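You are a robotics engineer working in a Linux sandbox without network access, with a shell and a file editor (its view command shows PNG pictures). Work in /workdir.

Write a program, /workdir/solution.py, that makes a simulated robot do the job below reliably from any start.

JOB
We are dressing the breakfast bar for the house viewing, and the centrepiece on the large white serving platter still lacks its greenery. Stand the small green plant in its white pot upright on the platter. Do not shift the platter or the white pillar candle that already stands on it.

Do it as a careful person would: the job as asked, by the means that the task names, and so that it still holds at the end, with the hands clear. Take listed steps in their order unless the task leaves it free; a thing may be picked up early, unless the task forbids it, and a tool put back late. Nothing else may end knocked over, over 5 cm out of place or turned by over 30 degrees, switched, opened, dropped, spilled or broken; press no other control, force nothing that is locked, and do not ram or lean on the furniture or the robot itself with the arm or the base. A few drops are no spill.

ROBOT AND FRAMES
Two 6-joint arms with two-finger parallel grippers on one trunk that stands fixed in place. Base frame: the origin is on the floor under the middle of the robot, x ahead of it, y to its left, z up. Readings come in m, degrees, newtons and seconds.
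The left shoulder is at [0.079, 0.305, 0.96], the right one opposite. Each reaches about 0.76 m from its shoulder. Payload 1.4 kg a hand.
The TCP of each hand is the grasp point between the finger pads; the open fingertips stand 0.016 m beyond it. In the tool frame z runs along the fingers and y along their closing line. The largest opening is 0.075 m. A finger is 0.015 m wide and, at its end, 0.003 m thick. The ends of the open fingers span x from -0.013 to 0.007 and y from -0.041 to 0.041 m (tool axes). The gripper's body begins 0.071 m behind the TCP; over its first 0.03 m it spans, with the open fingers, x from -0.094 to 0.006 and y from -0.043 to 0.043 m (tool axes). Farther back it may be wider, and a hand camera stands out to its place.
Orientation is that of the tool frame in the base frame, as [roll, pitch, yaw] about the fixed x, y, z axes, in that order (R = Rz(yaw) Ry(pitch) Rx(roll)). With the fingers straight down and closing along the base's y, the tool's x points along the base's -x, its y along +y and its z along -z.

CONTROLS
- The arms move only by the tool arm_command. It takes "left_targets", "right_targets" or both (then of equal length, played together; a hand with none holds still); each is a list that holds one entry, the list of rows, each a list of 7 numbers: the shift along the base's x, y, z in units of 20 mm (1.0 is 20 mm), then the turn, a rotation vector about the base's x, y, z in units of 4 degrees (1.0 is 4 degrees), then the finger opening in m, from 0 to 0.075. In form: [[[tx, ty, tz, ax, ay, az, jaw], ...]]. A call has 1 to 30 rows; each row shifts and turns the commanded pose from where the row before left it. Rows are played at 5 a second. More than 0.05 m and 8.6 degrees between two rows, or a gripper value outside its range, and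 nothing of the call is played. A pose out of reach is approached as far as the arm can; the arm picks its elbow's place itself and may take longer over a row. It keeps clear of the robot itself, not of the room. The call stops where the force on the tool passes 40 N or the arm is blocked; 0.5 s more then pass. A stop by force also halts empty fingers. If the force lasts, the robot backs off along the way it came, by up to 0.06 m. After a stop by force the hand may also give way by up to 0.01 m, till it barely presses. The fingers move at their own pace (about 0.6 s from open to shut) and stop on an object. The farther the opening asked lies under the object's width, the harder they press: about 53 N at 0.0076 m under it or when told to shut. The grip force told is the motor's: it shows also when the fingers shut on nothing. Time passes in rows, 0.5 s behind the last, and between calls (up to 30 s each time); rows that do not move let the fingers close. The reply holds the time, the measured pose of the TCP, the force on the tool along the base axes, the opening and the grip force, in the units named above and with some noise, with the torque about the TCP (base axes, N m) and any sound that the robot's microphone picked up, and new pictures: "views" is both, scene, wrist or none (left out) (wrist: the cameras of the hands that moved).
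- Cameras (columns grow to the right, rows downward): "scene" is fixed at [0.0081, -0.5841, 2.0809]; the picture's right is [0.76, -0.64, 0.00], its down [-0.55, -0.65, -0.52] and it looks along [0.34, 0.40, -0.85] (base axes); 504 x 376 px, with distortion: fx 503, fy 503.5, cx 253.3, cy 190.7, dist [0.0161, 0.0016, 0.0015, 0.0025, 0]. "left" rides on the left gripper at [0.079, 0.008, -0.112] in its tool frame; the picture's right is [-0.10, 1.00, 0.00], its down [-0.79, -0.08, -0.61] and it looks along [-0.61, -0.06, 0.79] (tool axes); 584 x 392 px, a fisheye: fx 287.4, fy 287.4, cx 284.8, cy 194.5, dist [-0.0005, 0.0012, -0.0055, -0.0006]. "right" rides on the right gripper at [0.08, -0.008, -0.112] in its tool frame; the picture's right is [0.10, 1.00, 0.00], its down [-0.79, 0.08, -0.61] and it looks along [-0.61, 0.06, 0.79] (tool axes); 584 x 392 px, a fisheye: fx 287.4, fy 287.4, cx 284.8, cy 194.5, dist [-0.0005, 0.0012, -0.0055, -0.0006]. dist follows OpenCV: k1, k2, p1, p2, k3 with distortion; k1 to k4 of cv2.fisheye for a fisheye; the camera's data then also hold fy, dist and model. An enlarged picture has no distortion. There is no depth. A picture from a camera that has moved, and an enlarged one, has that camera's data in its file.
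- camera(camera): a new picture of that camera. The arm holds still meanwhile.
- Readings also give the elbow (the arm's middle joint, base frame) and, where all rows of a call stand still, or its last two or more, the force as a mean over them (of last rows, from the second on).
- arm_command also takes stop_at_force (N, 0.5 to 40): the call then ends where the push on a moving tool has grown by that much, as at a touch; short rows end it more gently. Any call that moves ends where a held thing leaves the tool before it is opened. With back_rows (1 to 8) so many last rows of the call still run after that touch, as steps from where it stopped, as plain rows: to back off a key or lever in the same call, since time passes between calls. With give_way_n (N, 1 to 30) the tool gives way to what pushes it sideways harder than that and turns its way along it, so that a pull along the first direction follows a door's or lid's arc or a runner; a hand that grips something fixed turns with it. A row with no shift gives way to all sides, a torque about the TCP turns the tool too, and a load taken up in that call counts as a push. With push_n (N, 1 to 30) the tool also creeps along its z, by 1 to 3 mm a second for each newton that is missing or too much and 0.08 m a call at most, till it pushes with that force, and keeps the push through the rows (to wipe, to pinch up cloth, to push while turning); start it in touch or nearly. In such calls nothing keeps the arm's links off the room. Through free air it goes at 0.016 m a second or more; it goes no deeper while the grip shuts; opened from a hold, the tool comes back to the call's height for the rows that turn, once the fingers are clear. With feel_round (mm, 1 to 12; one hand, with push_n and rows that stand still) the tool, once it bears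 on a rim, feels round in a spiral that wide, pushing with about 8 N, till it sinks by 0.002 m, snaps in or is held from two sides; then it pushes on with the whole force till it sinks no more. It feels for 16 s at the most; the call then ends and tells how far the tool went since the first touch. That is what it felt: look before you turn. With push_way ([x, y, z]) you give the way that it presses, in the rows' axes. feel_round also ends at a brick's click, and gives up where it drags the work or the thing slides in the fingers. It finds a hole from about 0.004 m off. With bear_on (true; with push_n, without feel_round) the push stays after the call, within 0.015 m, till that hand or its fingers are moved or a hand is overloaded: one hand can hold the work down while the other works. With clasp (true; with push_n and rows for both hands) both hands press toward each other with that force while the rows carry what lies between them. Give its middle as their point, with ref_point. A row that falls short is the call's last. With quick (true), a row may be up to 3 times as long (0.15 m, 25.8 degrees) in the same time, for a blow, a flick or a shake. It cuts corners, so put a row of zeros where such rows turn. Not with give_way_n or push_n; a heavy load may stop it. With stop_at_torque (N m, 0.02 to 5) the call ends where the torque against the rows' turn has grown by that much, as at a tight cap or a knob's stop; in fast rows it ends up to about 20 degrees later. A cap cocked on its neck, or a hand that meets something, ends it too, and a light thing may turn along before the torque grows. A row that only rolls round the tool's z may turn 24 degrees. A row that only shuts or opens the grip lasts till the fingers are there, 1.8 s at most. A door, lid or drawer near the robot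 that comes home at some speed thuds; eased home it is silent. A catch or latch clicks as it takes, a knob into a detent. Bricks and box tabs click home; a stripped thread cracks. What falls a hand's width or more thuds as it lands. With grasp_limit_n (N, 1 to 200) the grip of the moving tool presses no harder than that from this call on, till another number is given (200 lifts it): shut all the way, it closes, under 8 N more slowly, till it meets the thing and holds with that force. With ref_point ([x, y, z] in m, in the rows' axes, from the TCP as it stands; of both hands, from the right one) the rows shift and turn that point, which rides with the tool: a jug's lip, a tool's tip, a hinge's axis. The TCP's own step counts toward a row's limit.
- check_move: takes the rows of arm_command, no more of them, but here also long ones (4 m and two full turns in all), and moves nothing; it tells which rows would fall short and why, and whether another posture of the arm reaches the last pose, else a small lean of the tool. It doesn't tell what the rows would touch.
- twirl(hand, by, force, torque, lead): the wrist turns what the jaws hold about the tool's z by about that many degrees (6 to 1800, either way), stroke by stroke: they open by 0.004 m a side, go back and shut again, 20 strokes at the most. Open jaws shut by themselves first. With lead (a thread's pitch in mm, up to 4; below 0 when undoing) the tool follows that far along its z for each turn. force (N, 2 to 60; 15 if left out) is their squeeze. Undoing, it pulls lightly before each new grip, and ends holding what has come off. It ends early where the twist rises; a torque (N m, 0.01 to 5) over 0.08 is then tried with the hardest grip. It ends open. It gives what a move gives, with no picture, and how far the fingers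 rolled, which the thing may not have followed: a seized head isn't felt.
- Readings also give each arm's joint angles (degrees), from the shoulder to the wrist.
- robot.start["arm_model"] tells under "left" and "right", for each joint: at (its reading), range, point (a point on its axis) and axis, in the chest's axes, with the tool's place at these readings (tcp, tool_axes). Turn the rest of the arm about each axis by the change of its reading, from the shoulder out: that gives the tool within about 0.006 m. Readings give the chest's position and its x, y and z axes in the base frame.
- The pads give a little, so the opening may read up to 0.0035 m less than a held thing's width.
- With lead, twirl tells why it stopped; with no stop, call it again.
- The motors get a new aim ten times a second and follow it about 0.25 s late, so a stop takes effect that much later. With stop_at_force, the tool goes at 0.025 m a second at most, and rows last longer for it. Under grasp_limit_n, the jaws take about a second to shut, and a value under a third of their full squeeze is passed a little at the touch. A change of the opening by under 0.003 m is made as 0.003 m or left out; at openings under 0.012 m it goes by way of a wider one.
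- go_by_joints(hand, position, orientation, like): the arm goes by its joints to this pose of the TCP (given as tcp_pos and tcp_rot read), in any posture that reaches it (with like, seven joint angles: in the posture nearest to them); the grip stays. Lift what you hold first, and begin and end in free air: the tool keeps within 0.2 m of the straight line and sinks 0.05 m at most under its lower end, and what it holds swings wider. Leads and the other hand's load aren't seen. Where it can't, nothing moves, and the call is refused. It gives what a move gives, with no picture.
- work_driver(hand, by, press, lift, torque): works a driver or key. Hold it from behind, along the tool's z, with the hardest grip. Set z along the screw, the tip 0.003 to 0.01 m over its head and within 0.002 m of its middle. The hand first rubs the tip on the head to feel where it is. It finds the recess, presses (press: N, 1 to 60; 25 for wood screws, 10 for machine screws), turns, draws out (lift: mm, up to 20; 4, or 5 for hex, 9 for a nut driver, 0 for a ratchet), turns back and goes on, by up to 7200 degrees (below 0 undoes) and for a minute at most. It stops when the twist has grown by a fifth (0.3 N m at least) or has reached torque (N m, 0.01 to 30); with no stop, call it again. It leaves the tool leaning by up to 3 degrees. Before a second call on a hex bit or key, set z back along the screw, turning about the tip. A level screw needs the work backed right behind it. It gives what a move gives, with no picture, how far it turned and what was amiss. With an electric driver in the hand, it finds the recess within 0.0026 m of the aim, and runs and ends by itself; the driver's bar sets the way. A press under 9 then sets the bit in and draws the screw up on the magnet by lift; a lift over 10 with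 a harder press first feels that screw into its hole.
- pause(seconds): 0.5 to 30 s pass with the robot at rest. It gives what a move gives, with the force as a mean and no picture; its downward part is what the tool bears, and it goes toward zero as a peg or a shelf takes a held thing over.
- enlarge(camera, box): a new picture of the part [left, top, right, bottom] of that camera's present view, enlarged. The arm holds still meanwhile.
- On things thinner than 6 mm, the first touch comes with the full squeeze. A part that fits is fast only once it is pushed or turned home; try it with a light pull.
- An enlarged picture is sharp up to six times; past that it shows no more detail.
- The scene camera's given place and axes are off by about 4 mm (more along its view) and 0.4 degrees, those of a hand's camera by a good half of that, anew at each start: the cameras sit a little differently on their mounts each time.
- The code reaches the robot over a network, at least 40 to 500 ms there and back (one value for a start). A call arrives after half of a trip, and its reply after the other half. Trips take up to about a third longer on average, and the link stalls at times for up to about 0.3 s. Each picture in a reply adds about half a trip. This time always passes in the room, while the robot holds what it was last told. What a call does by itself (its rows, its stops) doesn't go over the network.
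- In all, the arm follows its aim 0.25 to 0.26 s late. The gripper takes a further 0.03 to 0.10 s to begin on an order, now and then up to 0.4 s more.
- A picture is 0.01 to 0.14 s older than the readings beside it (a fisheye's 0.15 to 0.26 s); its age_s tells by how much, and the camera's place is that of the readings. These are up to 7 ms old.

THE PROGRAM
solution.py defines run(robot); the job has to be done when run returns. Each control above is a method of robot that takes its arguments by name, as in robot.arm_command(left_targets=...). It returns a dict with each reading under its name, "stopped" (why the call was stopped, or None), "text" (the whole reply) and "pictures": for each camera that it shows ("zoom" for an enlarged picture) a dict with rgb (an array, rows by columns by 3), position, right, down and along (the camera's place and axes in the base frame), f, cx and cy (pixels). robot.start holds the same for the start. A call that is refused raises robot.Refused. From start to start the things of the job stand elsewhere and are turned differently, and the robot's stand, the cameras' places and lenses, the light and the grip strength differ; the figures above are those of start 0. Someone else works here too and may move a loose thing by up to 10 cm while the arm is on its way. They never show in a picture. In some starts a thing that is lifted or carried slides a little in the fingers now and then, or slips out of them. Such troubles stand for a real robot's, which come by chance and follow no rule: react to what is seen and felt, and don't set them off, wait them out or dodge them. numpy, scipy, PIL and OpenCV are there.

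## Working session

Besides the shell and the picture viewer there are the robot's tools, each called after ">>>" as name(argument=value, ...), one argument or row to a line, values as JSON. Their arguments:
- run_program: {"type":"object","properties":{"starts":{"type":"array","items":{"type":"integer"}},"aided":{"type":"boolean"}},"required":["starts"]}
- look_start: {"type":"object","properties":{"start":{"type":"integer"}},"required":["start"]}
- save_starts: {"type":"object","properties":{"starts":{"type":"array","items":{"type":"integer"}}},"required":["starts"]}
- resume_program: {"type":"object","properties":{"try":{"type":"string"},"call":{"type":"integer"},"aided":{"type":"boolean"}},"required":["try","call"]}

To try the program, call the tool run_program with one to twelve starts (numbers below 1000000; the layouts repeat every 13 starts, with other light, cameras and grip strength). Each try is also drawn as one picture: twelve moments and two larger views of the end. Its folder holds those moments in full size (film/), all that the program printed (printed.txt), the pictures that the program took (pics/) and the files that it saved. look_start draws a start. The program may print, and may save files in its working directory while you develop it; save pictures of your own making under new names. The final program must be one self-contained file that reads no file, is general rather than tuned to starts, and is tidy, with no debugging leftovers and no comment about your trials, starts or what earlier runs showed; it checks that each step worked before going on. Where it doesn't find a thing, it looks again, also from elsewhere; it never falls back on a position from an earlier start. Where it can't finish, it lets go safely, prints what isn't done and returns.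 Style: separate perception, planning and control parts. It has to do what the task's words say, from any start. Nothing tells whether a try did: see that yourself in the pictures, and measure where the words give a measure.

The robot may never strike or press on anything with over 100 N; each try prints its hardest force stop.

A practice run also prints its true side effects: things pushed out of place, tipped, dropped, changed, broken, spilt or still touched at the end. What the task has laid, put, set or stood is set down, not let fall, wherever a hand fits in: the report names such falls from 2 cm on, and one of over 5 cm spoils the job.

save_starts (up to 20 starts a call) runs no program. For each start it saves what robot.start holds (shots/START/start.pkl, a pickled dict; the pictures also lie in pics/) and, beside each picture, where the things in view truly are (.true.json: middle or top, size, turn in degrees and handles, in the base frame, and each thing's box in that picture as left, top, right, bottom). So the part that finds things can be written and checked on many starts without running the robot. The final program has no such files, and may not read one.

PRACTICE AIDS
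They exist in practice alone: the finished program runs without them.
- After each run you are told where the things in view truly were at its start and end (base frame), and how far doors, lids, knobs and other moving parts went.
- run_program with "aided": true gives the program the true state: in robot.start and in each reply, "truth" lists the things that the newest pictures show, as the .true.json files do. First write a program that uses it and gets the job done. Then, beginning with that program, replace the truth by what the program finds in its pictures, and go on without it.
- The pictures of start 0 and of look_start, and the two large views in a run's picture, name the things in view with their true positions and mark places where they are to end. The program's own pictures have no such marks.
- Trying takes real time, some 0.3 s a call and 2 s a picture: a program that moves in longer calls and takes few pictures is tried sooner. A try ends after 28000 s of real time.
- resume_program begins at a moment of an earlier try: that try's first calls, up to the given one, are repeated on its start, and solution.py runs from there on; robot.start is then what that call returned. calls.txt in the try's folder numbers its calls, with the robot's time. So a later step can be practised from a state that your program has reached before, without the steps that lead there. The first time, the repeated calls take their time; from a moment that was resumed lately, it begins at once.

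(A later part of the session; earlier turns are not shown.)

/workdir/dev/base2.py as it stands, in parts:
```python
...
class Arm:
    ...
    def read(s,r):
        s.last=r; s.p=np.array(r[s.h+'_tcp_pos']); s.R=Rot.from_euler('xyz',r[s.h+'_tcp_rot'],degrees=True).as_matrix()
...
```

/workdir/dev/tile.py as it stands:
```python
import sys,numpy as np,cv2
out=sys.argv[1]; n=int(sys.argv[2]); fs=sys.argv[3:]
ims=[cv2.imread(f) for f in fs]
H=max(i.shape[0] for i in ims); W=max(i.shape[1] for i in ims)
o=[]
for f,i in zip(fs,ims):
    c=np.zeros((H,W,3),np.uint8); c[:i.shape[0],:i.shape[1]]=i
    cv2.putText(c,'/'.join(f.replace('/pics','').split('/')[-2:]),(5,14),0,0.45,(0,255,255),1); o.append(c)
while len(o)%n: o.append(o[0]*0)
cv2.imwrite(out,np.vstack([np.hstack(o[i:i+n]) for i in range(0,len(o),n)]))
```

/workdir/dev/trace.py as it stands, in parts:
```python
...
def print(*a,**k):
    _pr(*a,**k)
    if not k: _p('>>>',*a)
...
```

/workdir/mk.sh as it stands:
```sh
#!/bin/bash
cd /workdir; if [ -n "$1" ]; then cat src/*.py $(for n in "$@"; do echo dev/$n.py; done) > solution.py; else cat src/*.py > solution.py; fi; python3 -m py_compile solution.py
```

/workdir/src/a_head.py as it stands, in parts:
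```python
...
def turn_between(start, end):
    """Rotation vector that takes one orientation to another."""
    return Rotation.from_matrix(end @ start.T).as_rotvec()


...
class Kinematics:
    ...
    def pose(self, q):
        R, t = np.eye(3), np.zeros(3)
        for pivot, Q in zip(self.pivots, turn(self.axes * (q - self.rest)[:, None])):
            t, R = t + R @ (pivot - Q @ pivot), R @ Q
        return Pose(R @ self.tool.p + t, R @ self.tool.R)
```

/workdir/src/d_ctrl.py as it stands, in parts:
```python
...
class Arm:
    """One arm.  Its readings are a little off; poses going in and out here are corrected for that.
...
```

```bash
cd /workdir && grep -E "sight_plant|learn|pick|MOVED" runs/031_start149/trace.txt | cut -c1-135 | uniq | head -34; ls runs/031_start149/ov* | head -14 | xargs -n1 basename | tr '\n' ' '
```

```text
  6   5s sight_plant 0.36 0.84 n32 (542 60) tilt 0/-171 | true 556 47 z0 yaw 170 tilt 0
  9  17s learn [-0.3 -0.3 -0.   2.2  0.3 -0.3] [-1.1  3.6]
 10  17s sight_plant 0.46 1.00 n32 (613 2) tilt 71/136 | true 556 47 z0 yaw 170 tilt 0
 11  17s pick r lean 34 h 44 s 4 hd 13 roll 35 slack 4 cost 20.6 (613 2) tilt 71/136
 17  50s sight_plant 0.05 0.02 n5 (617 13) tilt 71/149 | true 556 47 z0 yaw 170 tilt 0
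 21  67s sight_plant 0.34 0.69 n32 (546 57) tilt 0/-23 | true 556 47 z0 yaw 170 tilt 0
 24  78s learn [-0.3 -0.5 -0.1  2.6  0.3 -0.2] [-0.8  3.2]
 25  78s sight_plant 0.40 1.00 n32 (618 10) tilt 73/124 | true 556 47 z0 yaw 170 tilt 0
 31 104s learn [ 0.5 -0.3 -0.2 -1.1  1.6 -1.9] [0.8 4. ]
 33 104s sight_plant 0.57 0.90 n32 (561 52) tilt 0/-53 | true 556 47 z0 yaw 170 tilt 0
 33 104s pick r lean 49 h 36 s 4 hd -14 roll -5 slack 2 cost 11.2 (561 52) tilt 0/-53
 37 116s sight_plant 0.35 0.79 n1 (559 51) tilt 0/-55 | true 556 47 z0 yaw 170 tilt 0
 37 116s learn [ 0.6  0.2 -0.  -0.9  2.  -2.4] [4.4 7.9]
 37 116s pick r lean 46 h 40 s 4 hd -19 roll -5 slack 5 cost 9.7 (559 51) tilt 0/-55
 40 119s sight_plant 0.15 0.50 n1 (560 50) tilt 0/-50 | true 556 47 z0 yaw 170 tilt 0
 45 136s sight_plant 0.36 0.88 n32 (543 60) tilt 0/-136 | true 556 47 z0 yaw 170 tilt 0
 48 147s learn [-0.3 -0.6 -0.2  2.7  0.4 -0.2] [-0.6  2.9]
 49 147s sight_plant 0.43 0.88 n32 (615 5) tilt 73/135 | true 556 47 z0 yaw 170 tilt 0
 55 172s learn [ 1.   0.1  0.  -0.4  2.6 -2.8] [ 2.5 11.2]
 57 172s sight_plant 0.58 0.90 n32 (556 53) tilt 0/-42 | true 556 47 z0 yaw 170 tilt 0
 57 172s pick r lean 46 h 40 s 4 hd -19 roll -5 slack 6 cost 11.8 (556 53) tilt 0/-42
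 61 184s sight_plant 0.43 0.88 n1 (556 54) tilt 0/-53 | true 556 47 z0 yaw 170 tilt 0
 61 184s learn [ 1.   0.2  0.  -0.2  2.2 -3.3] [ 2.8 10.6]
 61 184s pick r lean 46 h 40 s 4 hd -19 roll -5 slack 5 cost 11.2 (556 54) tilt 0/-53
 64 188s sight_plant 0.18 0.50 n1 (556 53) tilt 0/-48 | true 556 47 z0 yaw 170 tilt 0
 69 205s sight_plant 0.37 0.88 n32 (543 59) tilt 0/-98 | true 556 47 z0 yaw 170 tilt 0
 72 215s learn [-0.3 -0.6 -0.1  2.7  0.4 -0.2] [-0.6  2.8]
 73 215s sight_plant 0.40 0.97 n32 (621 31) tilt 73/162 | true 556 47 z0 yaw 170 tilt 0
 78 239s learn [ 1.4  0.1  0.   0.2  2.8 -3.6] [ 1.1 13.6]
 79 239s sight_plant 0.60 0.90 n32 (550 54) tilt 0/62 | true 556 47 z0 yaw 170 tilt 0
 79 239s pick l lean 43 h 40 s 4 hd 36 roll 0 slack 12 cost 12.9 (550 54) tilt 0/62
 88 279s sight_plant 0.44 0.89 n32 (474 90) tilt 0/11 | true 485 79 z0 yaw 175 tilt 0
 88 279s pick r lean 43 h 40 s 4 hd -16 roll 0 slack 9 cost 8.4 (474 90) tilt 0/11
 93 296s sight_plant 0.37 0.76 n1 (476 90) tilt 0/39 | true 485 79 z0 yaw 175 tilt 0
ov009_01.png ov010_02.png ov010_03.png ov010_04.png ov017_05.png ov017_06.png ov017_07.png ov024_08.png ov025_09.png ov025_10.png ov025_11.png ov031_12.png ov033_13.png ov033_14.png 
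```

```bash
cd /workdir && sed -n 8,34p runs/031_start141/trace.txt | cut -c1-150 | uniq
```

```text
 11  27s sight_plant -0.07 0.00 n1 (522 212) tilt 0/-98 | true 649 86 z-18 yaw -154 tilt 74
 11  27s >>> Trying again: the plant is not where it was seen.
 15  38s sight_plant 1.01 1.00 n32 (660 98) tilt 76/-55 | true 654 92 z-20 yaw -150 tilt 76
 15  38s pick l lean -150 h 40 s -0 hd -40 roll 12 slack 10 cost 29.3 (660 98) tilt 76/-55
 19  50s sight_plant 0.89 0.92 n5 (659 95) tilt 77/-56 | true 654 92 z-20 yaw -150 tilt 76
 19  50s learn [-0.2  0.2  0.2  0.5  0.5  0.1] [0.1 1.4]
 19  50s pick l lean -150 h 40 s -0 hd -38 roll 11 slack 8 cost 29.4 (659 95) tilt 77/-56
 22  55s sight_plant 0.89 0.95 n5 (667 99) tilt 78/-56 | true 654 92 z-20 yaw -150 tilt 76
 22  55s learn [-0.5  0.4  0.2  0.1  0.5 -0.1] [4.4 3. ]
 22  55s pick l lean -150 h 40 s -0 hd -33 roll 14 slack 12 cost 30.1 (667 99) tilt 78/-56
 24  60s sight_crown [-16.2  -5.3  22.3] w0.82 h0.38 | true 654 92 z-20 yaw -150 tilt 76
 24  60s >>> Trying again: the plant has moved.
 24  60s release  | true 654 92 z-20 yaw -150 tilt 76 lag 2.7 F [-6.  2. -2.]
 25  62s set_jaw gap 75.0
 30  77s sight_plant 1.01 1.00 n32 (660 98) tilt 76/-55 | true 654 92 z-20 yaw -150 tilt 76
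 30  77s pick l lean -150 h 40 s 0 hd -40 roll 12 slack 12 cost 31.3 (660 98) tilt 76/-55
 34  89s sight_plant 0.83 0.92 n5 (668 101) tilt 77/-56 | true 654 92 z-20 yaw -150 tilt 76
 34  89s learn [-0.5  0.5  0.2  0.   0.5 -0.2] [4.6 3.8]
 34  89s pick l lean -150 h 40 s 0 hd -33 roll 14 slack 13 cost 31.8 (668 101) tilt 77/-56
 37  93s sight_plant 0.83 0.86 n5 (668 101) tilt 78/-56 | true 654 92 z-20 yaw -150 tilt 76
 37  93s learn [-0.6  0.5  0.2 -0.1  0.5 -0.1] [5.4 3.7]
 37  93s pick l lean -150 h 40 s -0 hd -33 roll 14 slack 13 cost 31.7 (668 101) tilt 78/-56
 39  98s sight_crown [-15.4  -4.9  21.2] w0.81 h0.38 | true 654 92 z-20 yaw -150 tilt 76
 39  98s >>> Trying again: the plant has moved.
 39  98s release  | true 654 92 z-20 yaw -150 tilt 76 lag 3.1 F [-7.  2. -2.]
```

```bash
cd /workdir/dev && ls ../runs/031_start149/pics/*.png | head -12 | xargs -n1 basename | tr '\n' ' '; ls ../runs/031_start141/pics/*.png | head -22 | xargs -n1 basename | tr '\n' ' '; python3 tile.py t.png 3 ../runs/031_start149/pics/007_zoom.png ../runs/031_start149/ov010_02.png ../runs/031_start149/ov037_*.png ../runs/031_start149/ov040_*.png $(ls ../runs/031_start141/pics/*left.png | sed -n 5p)
```

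```text
000_left.png 000_right.png 000_scene.png 003_scene.png 004_zoom.png 005_scene.png 006_zoom.png 010_left.png 011_left.png 012_scene.png 020_right.png 021_zoom.png 000_left.png 000_right.png 000_scene.png 004_scene.png 005_zoom.png 006_scene.png 007_zoom.png 008_scene.png 012_left.png 013_zoom.png 017_scene.png 018_zoom.png 022_left.png 023_zoom.png 026_left.png 027_zoom.png 030_left.png 037_scene.png 038_zoom.png 042_left.png 043_zoom.png 046_left.png [ WARN:0@0.013] global loadsave.cpp:275 findDecoder imread_('../runs/031_start149/pics/007_zoom.png'): can't open/read file: check file path/integrity
Traceback (most recent call last):
  File "/workdir/dev/tile.py", line 4, in <module>
    H=max(i.shape[0] for i in ims); W=max(i.shape[1] for i in ims)
  File "/workdir/dev/tile.py", line 4, in <genexpr>
    H=max(i.shape[0] for i in ims); W=max(i.shape[1] for i in ims)
          ^^^^^^^
AttributeError: 'NoneType' object has no attribute 'shape'
```

View /workdir/dev/t.png

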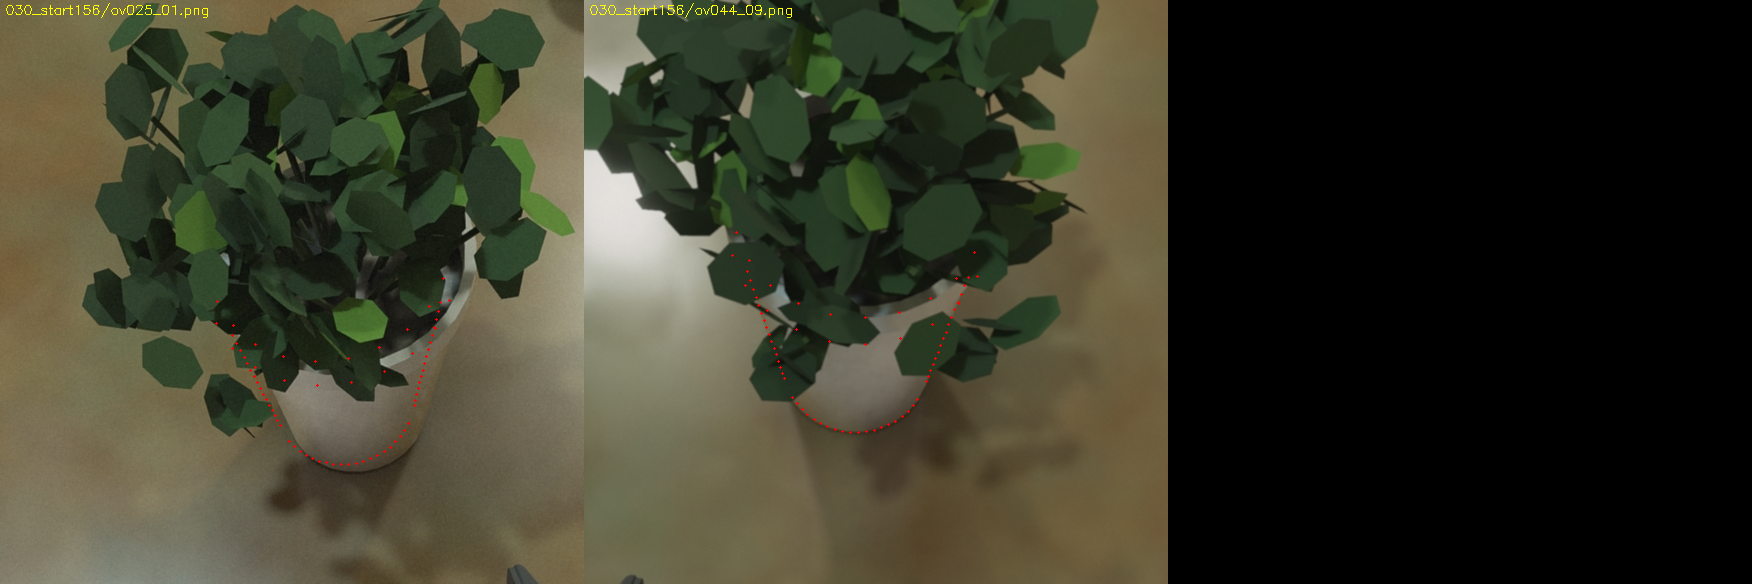

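```bash
cd /workdir/dev && cat > tile.py <<'E'
import cv2,sys,numpy as np
out,n=sys.argv[1],int(sys.argv[2]); S=340; ims=[]
for f in sys.argv[3:]:
    i=cv2.imread(f); k=S/max(i.shape[:2]); i=cv2.resize(i,None,fx=k,fy=k,interpolation=cv2.INTER_AREA)
    c=np.zeros((S,S,3),np.uint8); c[:i.shape[0],:i.shape[1]]=i[:S,:S]; cv2.putText(c,f[-22:],(2,12),0,.4,(0,255,255),1); ims.append(c)
while len(ims)%n: ims.append(ims[0]*0)
cv2.imwrite(out,np.vstack([np.hstack(ims[i:i+n]) for i in range(0,len(ims),n)]))
E
python3 tile.py t.png 3 ../runs/031_start149/pics/006_zoom.png ../runs/031_start149/ov010_02.png ../runs/031_start149/ov037_*.png ../runs/031_start149/ov040_*.png ../runs/031_start141/pics/030_left.png
```

```text
(no output)
```

View /workdir/dev/t.png

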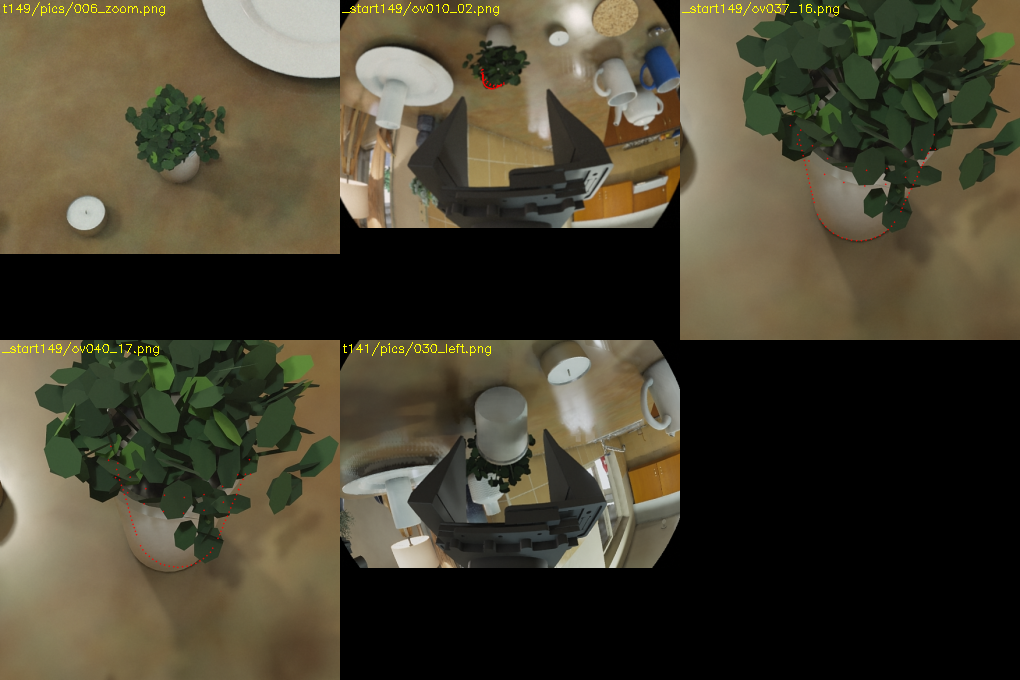

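```bash
cd /workdir && awk '$1>=136 && $1<=175' runs/031_start141/trace.txt | grep -vE "sight_platter|learn|sight_crown" | cut -c1-165 | uniq | head -24; sed -n 440,447p runs/031_start141/calls.txt; cat > solution.py <<'E'
def run(robot):
    t=robot.start['text']; print(robot.start['stopped']); print(t[:200].replace('\n',' '),'...',t[-900:].replace('\n',' '))
E
```

```text
136 343s sight_plant 0.71 0.97 n32 (499 62) tilt 0/-129 | true 497 58 z0 yaw 99 tilt 0
136 343s pick r lean 43 h 40 s 4 hd -20 roll -0 slack 6 cost 9.0 (499 62) tilt 0/-129
142 370s sight_plant 0.45 0.59 n1 (499 62) tilt 0/-93 | true 497 58 z0 yaw 99 tilt 0
142 370s pick r lean 43 h 40 s 4 hd -20 roll -0 slack 7 cost 7.8 (499 62) tilt 0/-93
145 373s sight_plant 0.43 0.69 n1 (499 62) tilt 0/-86 | true 497 58 z0 yaw 99 tilt 0
145 373s pick r lean 43 h 40 s 4 hd -20 roll -0 slack 7 cost 7.7 (499 62) tilt 0/-86
149 380s settle miss [ 0.7  0.9 -0.7] 0.2 F [1. 4. 3.]
150 383s set_jaw gap 50.5
151 383s __init__ firm True
151 383s put [lean 37 h 39 s 8] room -2 estz -1 r lean 43 h 47 s 4 hd -44 roll 0 slack 17 cost 4.8 (539 -121) tilt 0/0
153 385s update gap 50.5 dz 0.0 tilt 2
153 385s put [lean 41 h 39 s 9] room 14 estz 15 r lean 47 h 42 s 5 hd -44 roll 0 slack 17 cost 3.3 (545 -117) tilt 0/0
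156 388s update gap 50.5 dz 1.7 tilt 6
156 388s put [lean 41 h 41 s 9] room 14 estz 39 r lean 47 h 43 s 4 hd -40 roll 0 slack 12 cost 2.8 (558 -111) tilt 0/0
159 391s update gap 50.5 dz -0.2 tilt 7
159 391s put [lean 41 h 39 s 9] room 18 estz 37 r lean 47 h 45 s 5 hd -40 roll 0 slack 11 cost 3.0 (558 -111) tilt 0/0
162 394s update gap 50.5 dz -0.9 tilt 7
162 394s put [lean 41 h 38 s 9] room 23 estz 34 r lean 47 h 44 s 5 hd -40 roll 0 slack 11 cost 3.1 (558 -111) tilt 0/0
165 398s update gap 50.5 dz -0.9 tilt 6
165 398s release  | true 563 -121 z9 yaw 84 tilt 12 lag -4.9 F [-5. -4. -1.]
166 399s set_jaw gap 57.5
167 401s set_jaw gap 74.5
175 415s sight_plant 0.70 0.93 n32 (599 -142) tilt 78/-13 | true 599 -140 z-14 yaw 86 tilt 78
175 415s pick none
440 1141.6 s camera
441 1141.9 s camera
442 1148.7 s arm_command
443 1153.1 s arm_command
444 1159.8 s arm_command
445 1161.0 s arm_command
446 1167.6 s arm_command
447 1169.1 s arm_command
```

>>> resume_program(
  try="031_start141",
  call=445,
)

```text
start 141: the program ran to its end; ended at 1161 s after 0 calls; force stops 0; side effects: pot plant tipped; picture: runs/032_start141/film.png
truly, at the start (base frame, m): small pot plant middle [0.515, 0.202, 0.955], turned -106.0 degrees; serving platter middle [0.57, -0.17, 0.912], turned -90.0 degrees; pillar candle middle [0.57, -0.218, 0.964], turned -90.0 degrees; coaster middle [0.66, 0.31, 0.903], turned -90.0 degrees; tealight middle [0.66, 0.19, 0.908], turned -90.0 degrees; teaspoon middle [0.715, 0.46, 0.907], turned -82.0 degrees; bar cupboard right door middle [0.388, 0.194, 0.492], turned to 0.0 degrees (shut 0.0, open 92.0)
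truly, at the end (base frame, m): small pot plant middle [0.599, -0.14, 0.941], turned 86.0 degrees; serving platter middle [0.57, -0.17, 0.912], turned -90.0 degrees; pillar candle middle [0.57, -0.218, 0.964], turned -90.0 degrees; stone candle holder middle [0.784, -0.372, 0.962], turned -68.0 degrees
truly, parts that move: bar cupboard right door turns from 0 (shut) to 92 (open) degrees: 0 at the start, 0 to 0 on the way, 0 at the end
None
clock: 1161.0 left_tcp_pos: [0.2141, 0.4782, 0.9932] left_tcp_rot: [-179.6, 1.4, -154.5] left_force: [-2.3, -2.6, -1.9] left_ft_torque: [0.03, 0.03, 0.0] left_finger_gap: 0.0748 left_grasp_force: 0.0  ... left_tcp_pos: [0.2141, 0.4782, 0.9932] left_tcp_rot: [-179.6, 1.4, -154.5] left_force: [-2.3, -2.6, -1.9] left_ft_torque: [0.03, 0.03, 0.0] left_finger_gap: 0.0748 left_grasp_force: 0.0 left_joint angles: [-46.0, -0.1, 0.0, 101.4, 77.5, 89.1, -20.5] left_elbow: [0.074, 0.3139, 1.2239] right_tcp_pos: [0.4256, -0.2259, 1.0708] right_tcp_rot: [-179.7, 15.8, -167.8] right_force: [-4.2, -1.6, -3.4] right_ft_torque: [0.03, -0.14, 0.04] right_finger_gap: 0.0745 right_grasp_force: 0.0 right_joint angles: [11.6, 23.0, 0.0, 54.7, 86.5, 90.1, -0.6] right_elbow: [0.1811, -0.2749, 1.2031] right hand out of reach, approached as far as the arm can: row 3 (row 3: joint 4 at its end (1 is at the shoulder); short by 0.009 m and 1.0 degrees) right joints allow a turn about the tool's z of: [120.0, -120.0] chest position: [0.0001, -0.0, 0.9601] chest axes: [[1.0, 0.0, 0.0], [0.0, 1.0, 0.0], [0.0, 0.0, 1.0]]
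```

```bash
cd /workdir && cat > dev/limits.py <<'E'

def run(robot):
    a=Arm(robot,'right'); K=a.kinematics; print(np.degrees(K.limits).tolist())
    base=np.radians([15.3,27.1,60,70,90,0.])
    for j,end in ((3,1),(5,1),(5,0),(4,1),(4,0),(0,1),(1,0)):
        res=[]
        for m in (4,3,2,1.5,1,.5,.3,0,-1):
            q=base.copy(); q[j]=K.limits[j,end]+np.radians(m)*(1 if end==0 else -1); p=K.pose(q)
            row=[*map(float,(p.p-a.reading.p)/.02),*map(float,np.degrees(turn_between(a.reading.R,p.R))/4),.075]
            t=robot.check_move(right_targets=[[row]])['text']
            res.append((m,'short' in t and t[t.find('joint'):][:70]))
        print(j,end,[r for r in res if r[1]][:2])
E
./mk.sh limits
```

```text
(no output)
```

>>> run_program(
  starts=[141],
  aided=true,
)

```text
start 141: the program ran to its end; ended at 7 s after 63 calls; force stops 0; side effects: none; picture: runs/033_start141/film.png
truly, at the start (base frame, m): small pot plant middle [0.515, 0.202, 0.955], turned -106.0 degrees; serving platter middle [0.57, -0.17, 0.912], turned -90.0 degrees; pillar candle middle [0.57, -0.218, 0.964], turned -90.0 degrees; coaster middle [0.66, 0.31, 0.903], turned -90.0 degrees; tealight middle [0.66, 0.19, 0.908], turned -90.0 degrees; teaspoon middle [0.715, 0.46, 0.907], turned -82.0 degrees; bar cupboard right door middle [0.388, 0.194, 0.492], turned to 0.0 degrees (shut 0.0, open 92.0)
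truly, at the end (base frame, m): small pot plant middle [0.515, 0.202, 0.955], turned -106.0 degrees; serving platter middle [0.57, -0.17, 0.912], turned -90.0 degrees; pillar candle middle [0.57, -0.218, 0.964], turned -90.0 degrees; coaster middle [0.66, 0.31, 0.903], turned -90.0 degrees; tealight middle [0.66, 0.19, 0.908], turned -90.0 degrees; teaspoon middle [0.715, 0.46, 0.907], turned -82.0 degrees; bar cupboard right door middle [0.388, 0.194, 0.492], turned to 0.0 degrees (shut 0.0, open 92.0)
truly, parts that move: bar cupboard right door turns from 0 (shut) to 92 (open) degrees: 0 at the start, 0 to 0 on the way, 0 at the end
[[-148.0, 173.0], [-88.0, 118.00000000000001], [2.0, 175.0], [-88.0, 88.0], [2.0, 178.0], [-118.00000000000001, 118.00000000000001]]
3 1 []
5 1 [(-1, 'joint 6 at its end (1 is at the shoulder); short by 0.003 m and 1.0 de')]
5 0 []
4 1 []
4 0 [(3, 'joint 4 at its end (1 is at the shoulder); short by 0.132 m and 27.0 d'), (2, 'joint 4 at its end (1 is at the shoulder); short by 0.152 m and 31.0 d')]
0 1 [(4, ')'), (3, ')')]
1 0 [(4, 'joint 4 at its end (1 is at the shoulder); short by 0.423 m and 93.0 d'), (3, 'joint 4 at its end (1 is at the shoulder); short by 0.425 m and 94.0 d')]
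```

```bash
cd /workdir && sed -n 163,169p runs/031_start141/calls.txt; cat > solution.py <<'E'
def run(robot):
    def show(tag):
        r=robot.camera(camera='right')
        t=[t for t in r['truth'] if 'small pot' in t['name'] and 'goal' not in t['name']]
        print(tag,r['right_tcp_pos'],r['right_tcp_rot'],r['right_finger_gap'],t and (t[0]['centre'],t[0]['tilt'],t[0]['yaw']))
    show('start')
    for jaw in (.0575,.075):
        robot.arm_command(right_targets=[[[0,0,0,0,0,0,jaw]]*4]); show(jaw)
    for k in range(4):
        robot.arm_command(right_targets=[[[-.26,.22,.09,0,0,0,.075]]*2]); show(k)
E
```

```text
163 395.9 s arm_command
164 397.5 s arm_command
165 397.6 s camera
166 399.3 s arm_command
167 401.0 s arm_command
168 405.0 s arm_command
169 411.7 s arm_command
```

>>> resume_program(
  try="031_start141",
  call=165,
  aided=true,
)

```text
start 141: the program crashed; ended at 398 s after 1 calls; force stops 0; side effects: pot plant is still touched; picture: runs/034_start141/film.png
truly, at the start (base frame, m): small pot plant middle [0.515, 0.202, 0.955], turned -106.0 degrees; serving platter middle [0.57, -0.17, 0.912], turned -90.0 degrees; pillar candle middle [0.57, -0.218, 0.964], turned -90.0 degrees; coaster middle [0.66, 0.31, 0.903], turned -90.0 degrees; tealight middle [0.66, 0.19, 0.908], turned -90.0 degrees; teaspoon middle [0.715, 0.46, 0.907], turned -82.0 degrees; bar cupboard right door middle [0.388, 0.194, 0.492], turned to 0.0 degrees (shut 0.0, open 92.0)
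truly, at the end (base frame, m): small pot plant middle [0.564, -0.113, 0.964], turned 84.0 degrees; serving platter middle [0.57, -0.17, 0.912], turned -90.0 degrees; pillar candle middle [0.57, -0.218, 0.964], turned -90.0 degrees; tealight middle [0.66, 0.19, 0.908], turned -90.0 degrees; stone candle holder middle [0.784, -0.372, 0.962], turned -68.0 degrees; squat vase middle [0.868, -0.29, 0.988], turned -90.0 degrees; tall vase middle [0.858, -0.431, 1.013], turned -90.0 degrees
truly, parts that move: bar cupboard right door turns from 0 (shut) to 92 (open) degrees: 0 at the start, 0 to 0 on the way, 0 at the end
Traceback (most recent call last):
  File "solution.py", line 6, in run
    show('start')
    ~~~~^^^^^^^^^
  File "solution.py", line 5, in show
    print(tag,r['right_tcp_pos'],r['right_tcp_rot'],r['right_finger_gap'],t and (t[0]['centre'],t[0]['tilt'],t[0]['yaw']))
              ~^^^^^^^^^^^^^^^^^
KeyError: 'right_tcp_pos'
```

```bash
cd /workdir && sed -i "s/print(tag,r\['right_tcp_pos'\],r\['right_tcp_rot'\],r\['right_finger_gap'\],/print(tag,/" solution.py
```

```text
(no output)
```

>>> resume_program(
  try="031_start141",
  call=165,
  aided=true,
)

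```text
start 141: the program ran to its end; ended at 406 s after 13 calls; force stops 0; side effects: pot plant tipped; picture: runs/035_start141/film.png
truly, at the start (base frame, m): small pot plant middle [0.515, 0.202, 0.955], turned -106.0 degrees; serving platter middle [0.57, -0.17, 0.912], turned -90.0 degrees; pillar candle middle [0.57, -0.218, 0.964], turned -90.0 degrees; coaster middle [0.66, 0.31, 0.903], turned -90.0 degrees; tealight middle [0.66, 0.19, 0.908], turned -90.0 degrees; teaspoon middle [0.715, 0.46, 0.907], turned -82.0 degrees; bar cupboard right door middle [0.388, 0.194, 0.492], turned to 0.0 degrees (shut 0.0, open 92.0)
truly, at the end (base frame, m): small pot plant middle [0.6, -0.136, 0.944], turned 99.0 degrees; serving platter middle [0.57, -0.17, 0.912], turned -90.0 degrees; pillar candle middle [0.57, -0.218, 0.964], turned -90.0 degrees; tealight middle [0.66, 0.19, 0.908], turned -90.0 degrees; stone candle holder middle [0.784, -0.372, 0.962], turned -68.0 degrees; squat vase middle [0.868, -0.29, 0.988], turned -90.0 degrees; coaster middle [0.66, 0.31, 0.903], turned -90.0 degrees
truly, parts that move: bar cupboard right door turns from 0 (shut) to 92 (open) degrees: 0 at the start, 0 to 0 on the way, 0 at the end
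start ([0.564, -0.113, 0.964], 12, 84.0)
0.0575 ([0.565, -0.112, 0.963], 13, 85.0)
0.075 ([0.6, -0.136, 0.944], 76, 99.0)
0 ([0.6, -0.136, 0.944], 76, 99.0)
1 ([0.6, -0.136, 0.944], 76, 99.0)
2 ([0.6, -0.136, 0.944], 76, 99.0)
3 ([0.6, -0.136, 0.944], 76, 99.0)
```

```bash
cd /workdir && python3 - <<'E'
import re,glob,numpy as np
R=[]
for f in sorted(glob.glob('runs/02[5-9]*/trace.txt')+glob.glob('runs/03[01]*/trace.txt')):
    pk=pt=up=first=None; tr0=None
    L=open(f).read().split('\n')
    for i,l in enumerate(L):
        m=re.search(r' pick \w lean (\S+) h (\S+) .* tilt (\d+)/',l)
        if m: pk=m.groups(); first=None
        m=re.search(r' put \[lean (\S+) h (\S+) s (\S+)\].*estz \S+ \w lean (\S+) h (\S+) .*roll (\S+) .*tilt (\d+)/',l)
        if m: pt=m.groups(); first=first or pt
        m=re.search(r'update .* tilt (\d+)',l)
        if m: up=int(m[1])
        m=re.search(r' release .*z(\S+) yaw \S+ tilt (\d+)',l)
        if m and pt and first and int(m[2])<25 and int(pt[6])<5 and '>>>' not in L[i-1]:
            R.append((int(pk[2])>30,int(pk[0]),int(first[0]),int(pt[0]),int(pt[3]),int(pt[5]),up,int(m[2]),int(m[1])))
R=np.array(R); print('lying pick,pick lean,first est,last est,pose lean,roll,est tilt,true tilt,z')
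for r in R[np.lexsort((R[:,7],R[:,0]))]: print(*r,end=' | ')
for k in (0,1):
    S=R[R[:,0]==k]; print('\n',k,len(S),'true-est',(S[:,7]-S[:,6]).mean().round(1),(S[:,7]-S[:,6]).std().round(1))
E
```

```text
lying pick,pick lean,first est,last est,pose lean,roll,est tilt,true tilt,z
0 43 39 41 44 0 2 1 0 | 0 43 41 42 45 0 2 2 6 | 0 43 40 41 44 0 2 2 1 | 0 43 40 42 45 0 2 3 1 | 0 43 35 37 40 0 3 3 12 | 0 43 41 41 44 0 2 3 6 | 0 43 38 41 44 0 2 3 6 | 0 46 44 44 47 0 3 4 6 | 0 43 39 42 45 0 2 4 2 | 0 43 38 41 44 0 3 4 8 | 0 49 41 45 48 0 3 4 6 | 0 43 40 41 47 -4 6 4 6 | 0 46 43 44 44 0 0 4 6 | 0 43 41 42 45 0 3 4 1 | 0 46 39 42 45 0 2 5 7 | 0 43 42 42 45 0 3 5 9 | 0 43 36 39 42 0 2 5 7 | 0 43 34 40 43 0 3 6 6 | 0 43 40 41 47 0 6 6 7 | 0 43 40 40 46 0 5 6 7 | 0 43 42 44 47 0 2 6 6 | 0 43 41 42 48 0 6 6 10 | 0 49 44 45 45 0 1 8 8 | 0 46 31 36 36 0 0 8 3 | 0 43 30 37 40 0 3 8 8 | 0 52 38 43 49 0 7 10 3 | 0 43 37 41 47 0 6 12 9 | 1 40 39 40 43 0 3 0 0 | 1 49 46 48 51 0 2 1 2 | 1 40 38 39 42 0 2 2 1 | 1 40 39 40 43 -4 5 5 7 | 1 43 41 42 48 0 5 7 7 | 1 37 37 38 41 0 2 7 1 | 1 37 36 38 44 0 5 8 8 | 1 43 41 43 49 -4 6 9 8 | 1 49 47 51 57 0 5 10 8 | 1 37 36 37 43 0 5 10 9 | 1 43 43 45 51 0 4 10 8 | 1 40 38 41 47 -4 7 11 8 | 1 40 40 41 47 0 5 11 6 | 1 52 54 53 53 0 1 13 25 | 1 34 30 34 40 0 5 13 4 | 
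 0 27 true-est 2.0 2.4

 1 15 true-est 3.7 3.7
```

```bash
cd /workdir && cat > solution.py <<'E'
A,Z=3,.007
def run(robot):
    def show(tag):
        r=robot.camera(camera='right')
        t=[t for t in r['truth'] if 'small pot' in t['name'] and 'goal' not in t['name']]
        print(tag,t and (t[0]['centre'],t[0]['tilt']),end='; ')
    robot.arm_command(right_targets=[[[0,0,(Z+.008)/.02,-.643*A/4,-.766*A/4,0,0],[0,0,0,0,0,0,0],[0,0,-.2,0,0,0,0],[0,0,-.2,0,0,0,0],[0]*7]])
    show('start')
    for jaw in (.0575,.075):
        robot.arm_command(right_targets=[[[0,0,0,0,0,0,jaw]]*4]); show(jaw)
    robot.arm_command(right_targets=[[[-.26,.22,.09,0,0,0,.075]]*8]); show('end')
E
```

```text
(no output)
```

>>> resume_program(
  try="031_start141",
  call=165,
  aided=true,
)

```text
start 141: the program ran to its end; ended at 405 s after 8 calls; force stops 0; side effects: none; picture: runs/036_start141/film.png
truly, at the start (base frame, m): small pot plant middle [0.515, 0.202, 0.955], turned -106.0 degrees; serving platter middle [0.57, -0.17, 0.912], turned -90.0 degrees; pillar candle middle [0.57, -0.218, 0.964], turned -90.0 degrees; coaster middle [0.66, 0.31, 0.903], turned -90.0 degrees; tealight middle [0.66, 0.19, 0.908], turned -90.0 degrees; teaspoon middle [0.715, 0.46, 0.907], turned -82.0 degrees; bar cupboard right door middle [0.388, 0.194, 0.492], turned to 0.0 degrees (shut 0.0, open 92.0)
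truly, at the end (base frame, m): small pot plant middle [0.557, -0.11, 0.96], turned 78.0 degrees; serving platter middle [0.57, -0.17, 0.912], turned -90.0 degrees; pillar candle middle [0.57, -0.218, 0.964], turned -90.0 degrees; tealight middle [0.66, 0.19, 0.908], turned -90.0 degrees; stone candle holder middle [0.784, -0.372, 0.962], turned -68.0 degrees; squat vase middle [0.868, -0.29, 0.988], turned -90.0 degrees; coaster middle [0.66, 0.31, 0.903], turned -90.0 degrees
truly, parts that move: bar cupboard right door turns from 0 (shut) to 92 (open) degrees: 0 at the start, 0 to 0 on the way, 0 at the end
start ([0.566, -0.116, 0.97], 9); 0.0575 ([0.567, -0.115, 0.963], 12); 0.075 ([0.57, -0.112, 0.963], 14); end ([0.557, -0.11, 0.96], 0);
```

```bash
cd /workdir && sed -i 's/^A,Z=.*/A,Z=6,.013/' solution.py
```

```text
(no output)
```

>>> resume_program(
  try="031_start141",
  call=165,
  aided=true,
)

```text
start 141: the program ran to its end; ended at 405 s after 8 calls; force stops 0; side effects: pot plant tipped; picture: runs/037_start141/film.png
truly, at the start (base frame, m): small pot plant middle [0.515, 0.202, 0.955], turned -106.0 degrees; serving platter middle [0.57, -0.17, 0.912], turned -90.0 degrees; pillar candle middle [0.57, -0.218, 0.964], turned -90.0 degrees; coaster middle [0.66, 0.31, 0.903], turned -90.0 degrees; tealight middle [0.66, 0.19, 0.908], turned -90.0 degrees; teaspoon middle [0.715, 0.46, 0.907], turned -82.0 degrees; bar cupboard right door middle [0.388, 0.194, 0.492], turned to 0.0 degrees (shut 0.0, open 92.0)
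truly, at the end (base frame, m): small pot plant middle [0.602, -0.142, 0.941], turned 76.0 degrees; serving platter middle [0.57, -0.17, 0.912], turned -90.0 degrees; pillar candle middle [0.57, -0.218, 0.964], turned -90.0 degrees; tealight middle [0.66, 0.19, 0.908], turned -90.0 degrees; stone candle holder middle [0.784, -0.372, 0.962], turned -68.0 degrees; squat vase middle [0.868, -0.29, 0.988], turned -90.0 degrees; coaster middle [0.66, 0.31, 0.903], turned -90.0 degrees
truly, parts that move: bar cupboard right door turns from 0 (shut) to 92 (open) degrees: 0 at the start, 0 to 0 on the way, 0 at the end
start ([0.566, -0.115, 0.977], 6); 0.0575 ([0.602, -0.142, 0.941], 79); 0.075 ([0.602, -0.142, 0.941], 79); end ([0.602, -0.142, 0.941], 79);
```

```bash
cd /workdir && cat > solution.py <<'E'
A,Z,JAW=0,0,.0575
def run(robot):
    def show(tag):
        r=robot.camera(camera='right')
        t=[t for t in r['truth'] if 'small pot' in t['name'] and 'goal' not in t['name']]
        print(tag,t and (t[0]['centre'],t[0]['tilt']),end='; ')
    if A or Z: robot.arm_command(right_targets=[[[0,0,(Z+.008)/.02,-.643*A/4,-.766*A/4,0,0],[0,0,0,0,0,0,0],[0,0,-.2,0,0,0,0],[0,0,-.2,0,0,0,0],[0]*7]])
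    show('start')
    robot.arm_command(right_targets=[[[0,0,0,0,0,0,JAW]]*4]); show(JAW)
    for k in range(3):
        robot.arm_command(right_targets=[[[-.19,.16,.067,0,0,0,JAW]]*2]); show(k)
    robot.arm_command(right_targets=[[[-.26,.22,.09,0,0,0,.075]]*6]); show('end')
E
```

```text
(no output)
```

>>> resume_program(
  try="031_start141",
  call=165,
  aided=true,
)

```text
start 141: the program ran to its end; ended at 405 s after 11 calls; force stops 0; side effects: none; picture: runs/038_start141/film.png
truly, at the start (base frame, m): small pot plant middle [0.515, 0.202, 0.955], turned -106.0 degrees; serving platter middle [0.57, -0.17, 0.912], turned -90.0 degrees; pillar candle middle [0.57, -0.218, 0.964], turned -90.0 degrees; coaster middle [0.66, 0.31, 0.903], turned -90.0 degrees; tealight middle [0.66, 0.19, 0.908], turned -90.0 degrees; teaspoon middle [0.715, 0.46, 0.907], turned -82.0 degrees; bar cupboard right door middle [0.388, 0.194, 0.492], turned to 0.0 degrees (shut 0.0, open 92.0)
truly, at the end (base frame, m): small pot plant middle [0.552, -0.109, 0.96], turned 81.0 degrees; serving platter middle [0.57, -0.17, 0.912], turned -90.0 degrees; pillar candle middle [0.57, -0.218, 0.964], turned -90.0 degrees; tealight middle [0.66, 0.19, 0.908], turned -90.0 degrees; stone candle holder middle [0.784, -0.372, 0.962], turned -68.0 degrees; squat vase middle [0.868, -0.29, 0.988], turned -90.0 degrees; coaster middle [0.66, 0.31, 0.903], turned -90.0 degrees
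truly, parts that move: bar cupboard right door turns from 0 (shut) to 92 (open) degrees: 0 at the start, 0 to 0 on the way, 0 at the end
start ([0.564, -0.113, 0.964], 12); 0.0575 ([0.565, -0.112, 0.963], 13); 0 ([0.563, -0.112, 0.963], 11); 1 ([0.557, -0.11, 0.961], 5); 2 ([0.552, -0.109, 0.96], 0); end ([0.552, -0.109, 0.96], 0);
```

```bash
cd /workdir && sed -i 's/^A,Z,JAW=.*/A,Z,JAW=-3,.001,.0575/' solution.py
```

```text
(no output)
```

>>> resume_program(
  try="031_start141",
  call=165,
  aided=true,
)

```text
start 141: the program ran to its end; ended at 407 s after 12 calls; force stops 0; side effects: none; picture: runs/039_start141/film.png
truly, at the start (base frame, m): small pot plant middle [0.515, 0.202, 0.955], turned -106.0 degrees; serving platter middle [0.57, -0.17, 0.912], turned -90.0 degrees; pillar candle middle [0.57, -0.218, 0.964], turned -90.0 degrees; coaster middle [0.66, 0.31, 0.903], turned -90.0 degrees; tealight middle [0.66, 0.19, 0.908], turned -90.0 degrees; teaspoon middle [0.715, 0.46, 0.907], turned -82.0 degrees; bar cupboard right door middle [0.388, 0.194, 0.492], turned to 0.0 degrees (shut 0.0, open 92.0)
truly, at the end (base frame, m): small pot plant middle [0.553, -0.106, 0.96], turned 80.0 degrees; serving platter middle [0.57, -0.17, 0.912], turned -90.0 degrees; pillar candle middle [0.57, -0.218, 0.964], turned -90.0 degrees; tealight middle [0.66, 0.19, 0.908], turned -90.0 degrees; stone candle holder middle [0.784, -0.372, 0.962], turned -68.0 degrees; coaster middle [0.66, 0.31, 0.903], turned -90.0 degrees; squat vase middle [0.868, -0.29, 0.988], turned -90.0 degrees
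truly, parts that move: bar cupboard right door turns from 0 (shut) to 92 (open) degrees: 0 at the start, 0 to 0 on the way, 0 at the end
start ([0.566, -0.115, 0.971], 14); 0.0575 ([0.567, -0.113, 0.964], 16); 0 ([0.564, -0.113, 0.963], 14); 1 ([0.559, -0.109, 0.962], 8); 2 ([0.553, -0.106, 0.96], 0); end ([0.553, -0.106, 0.96], 0);
```

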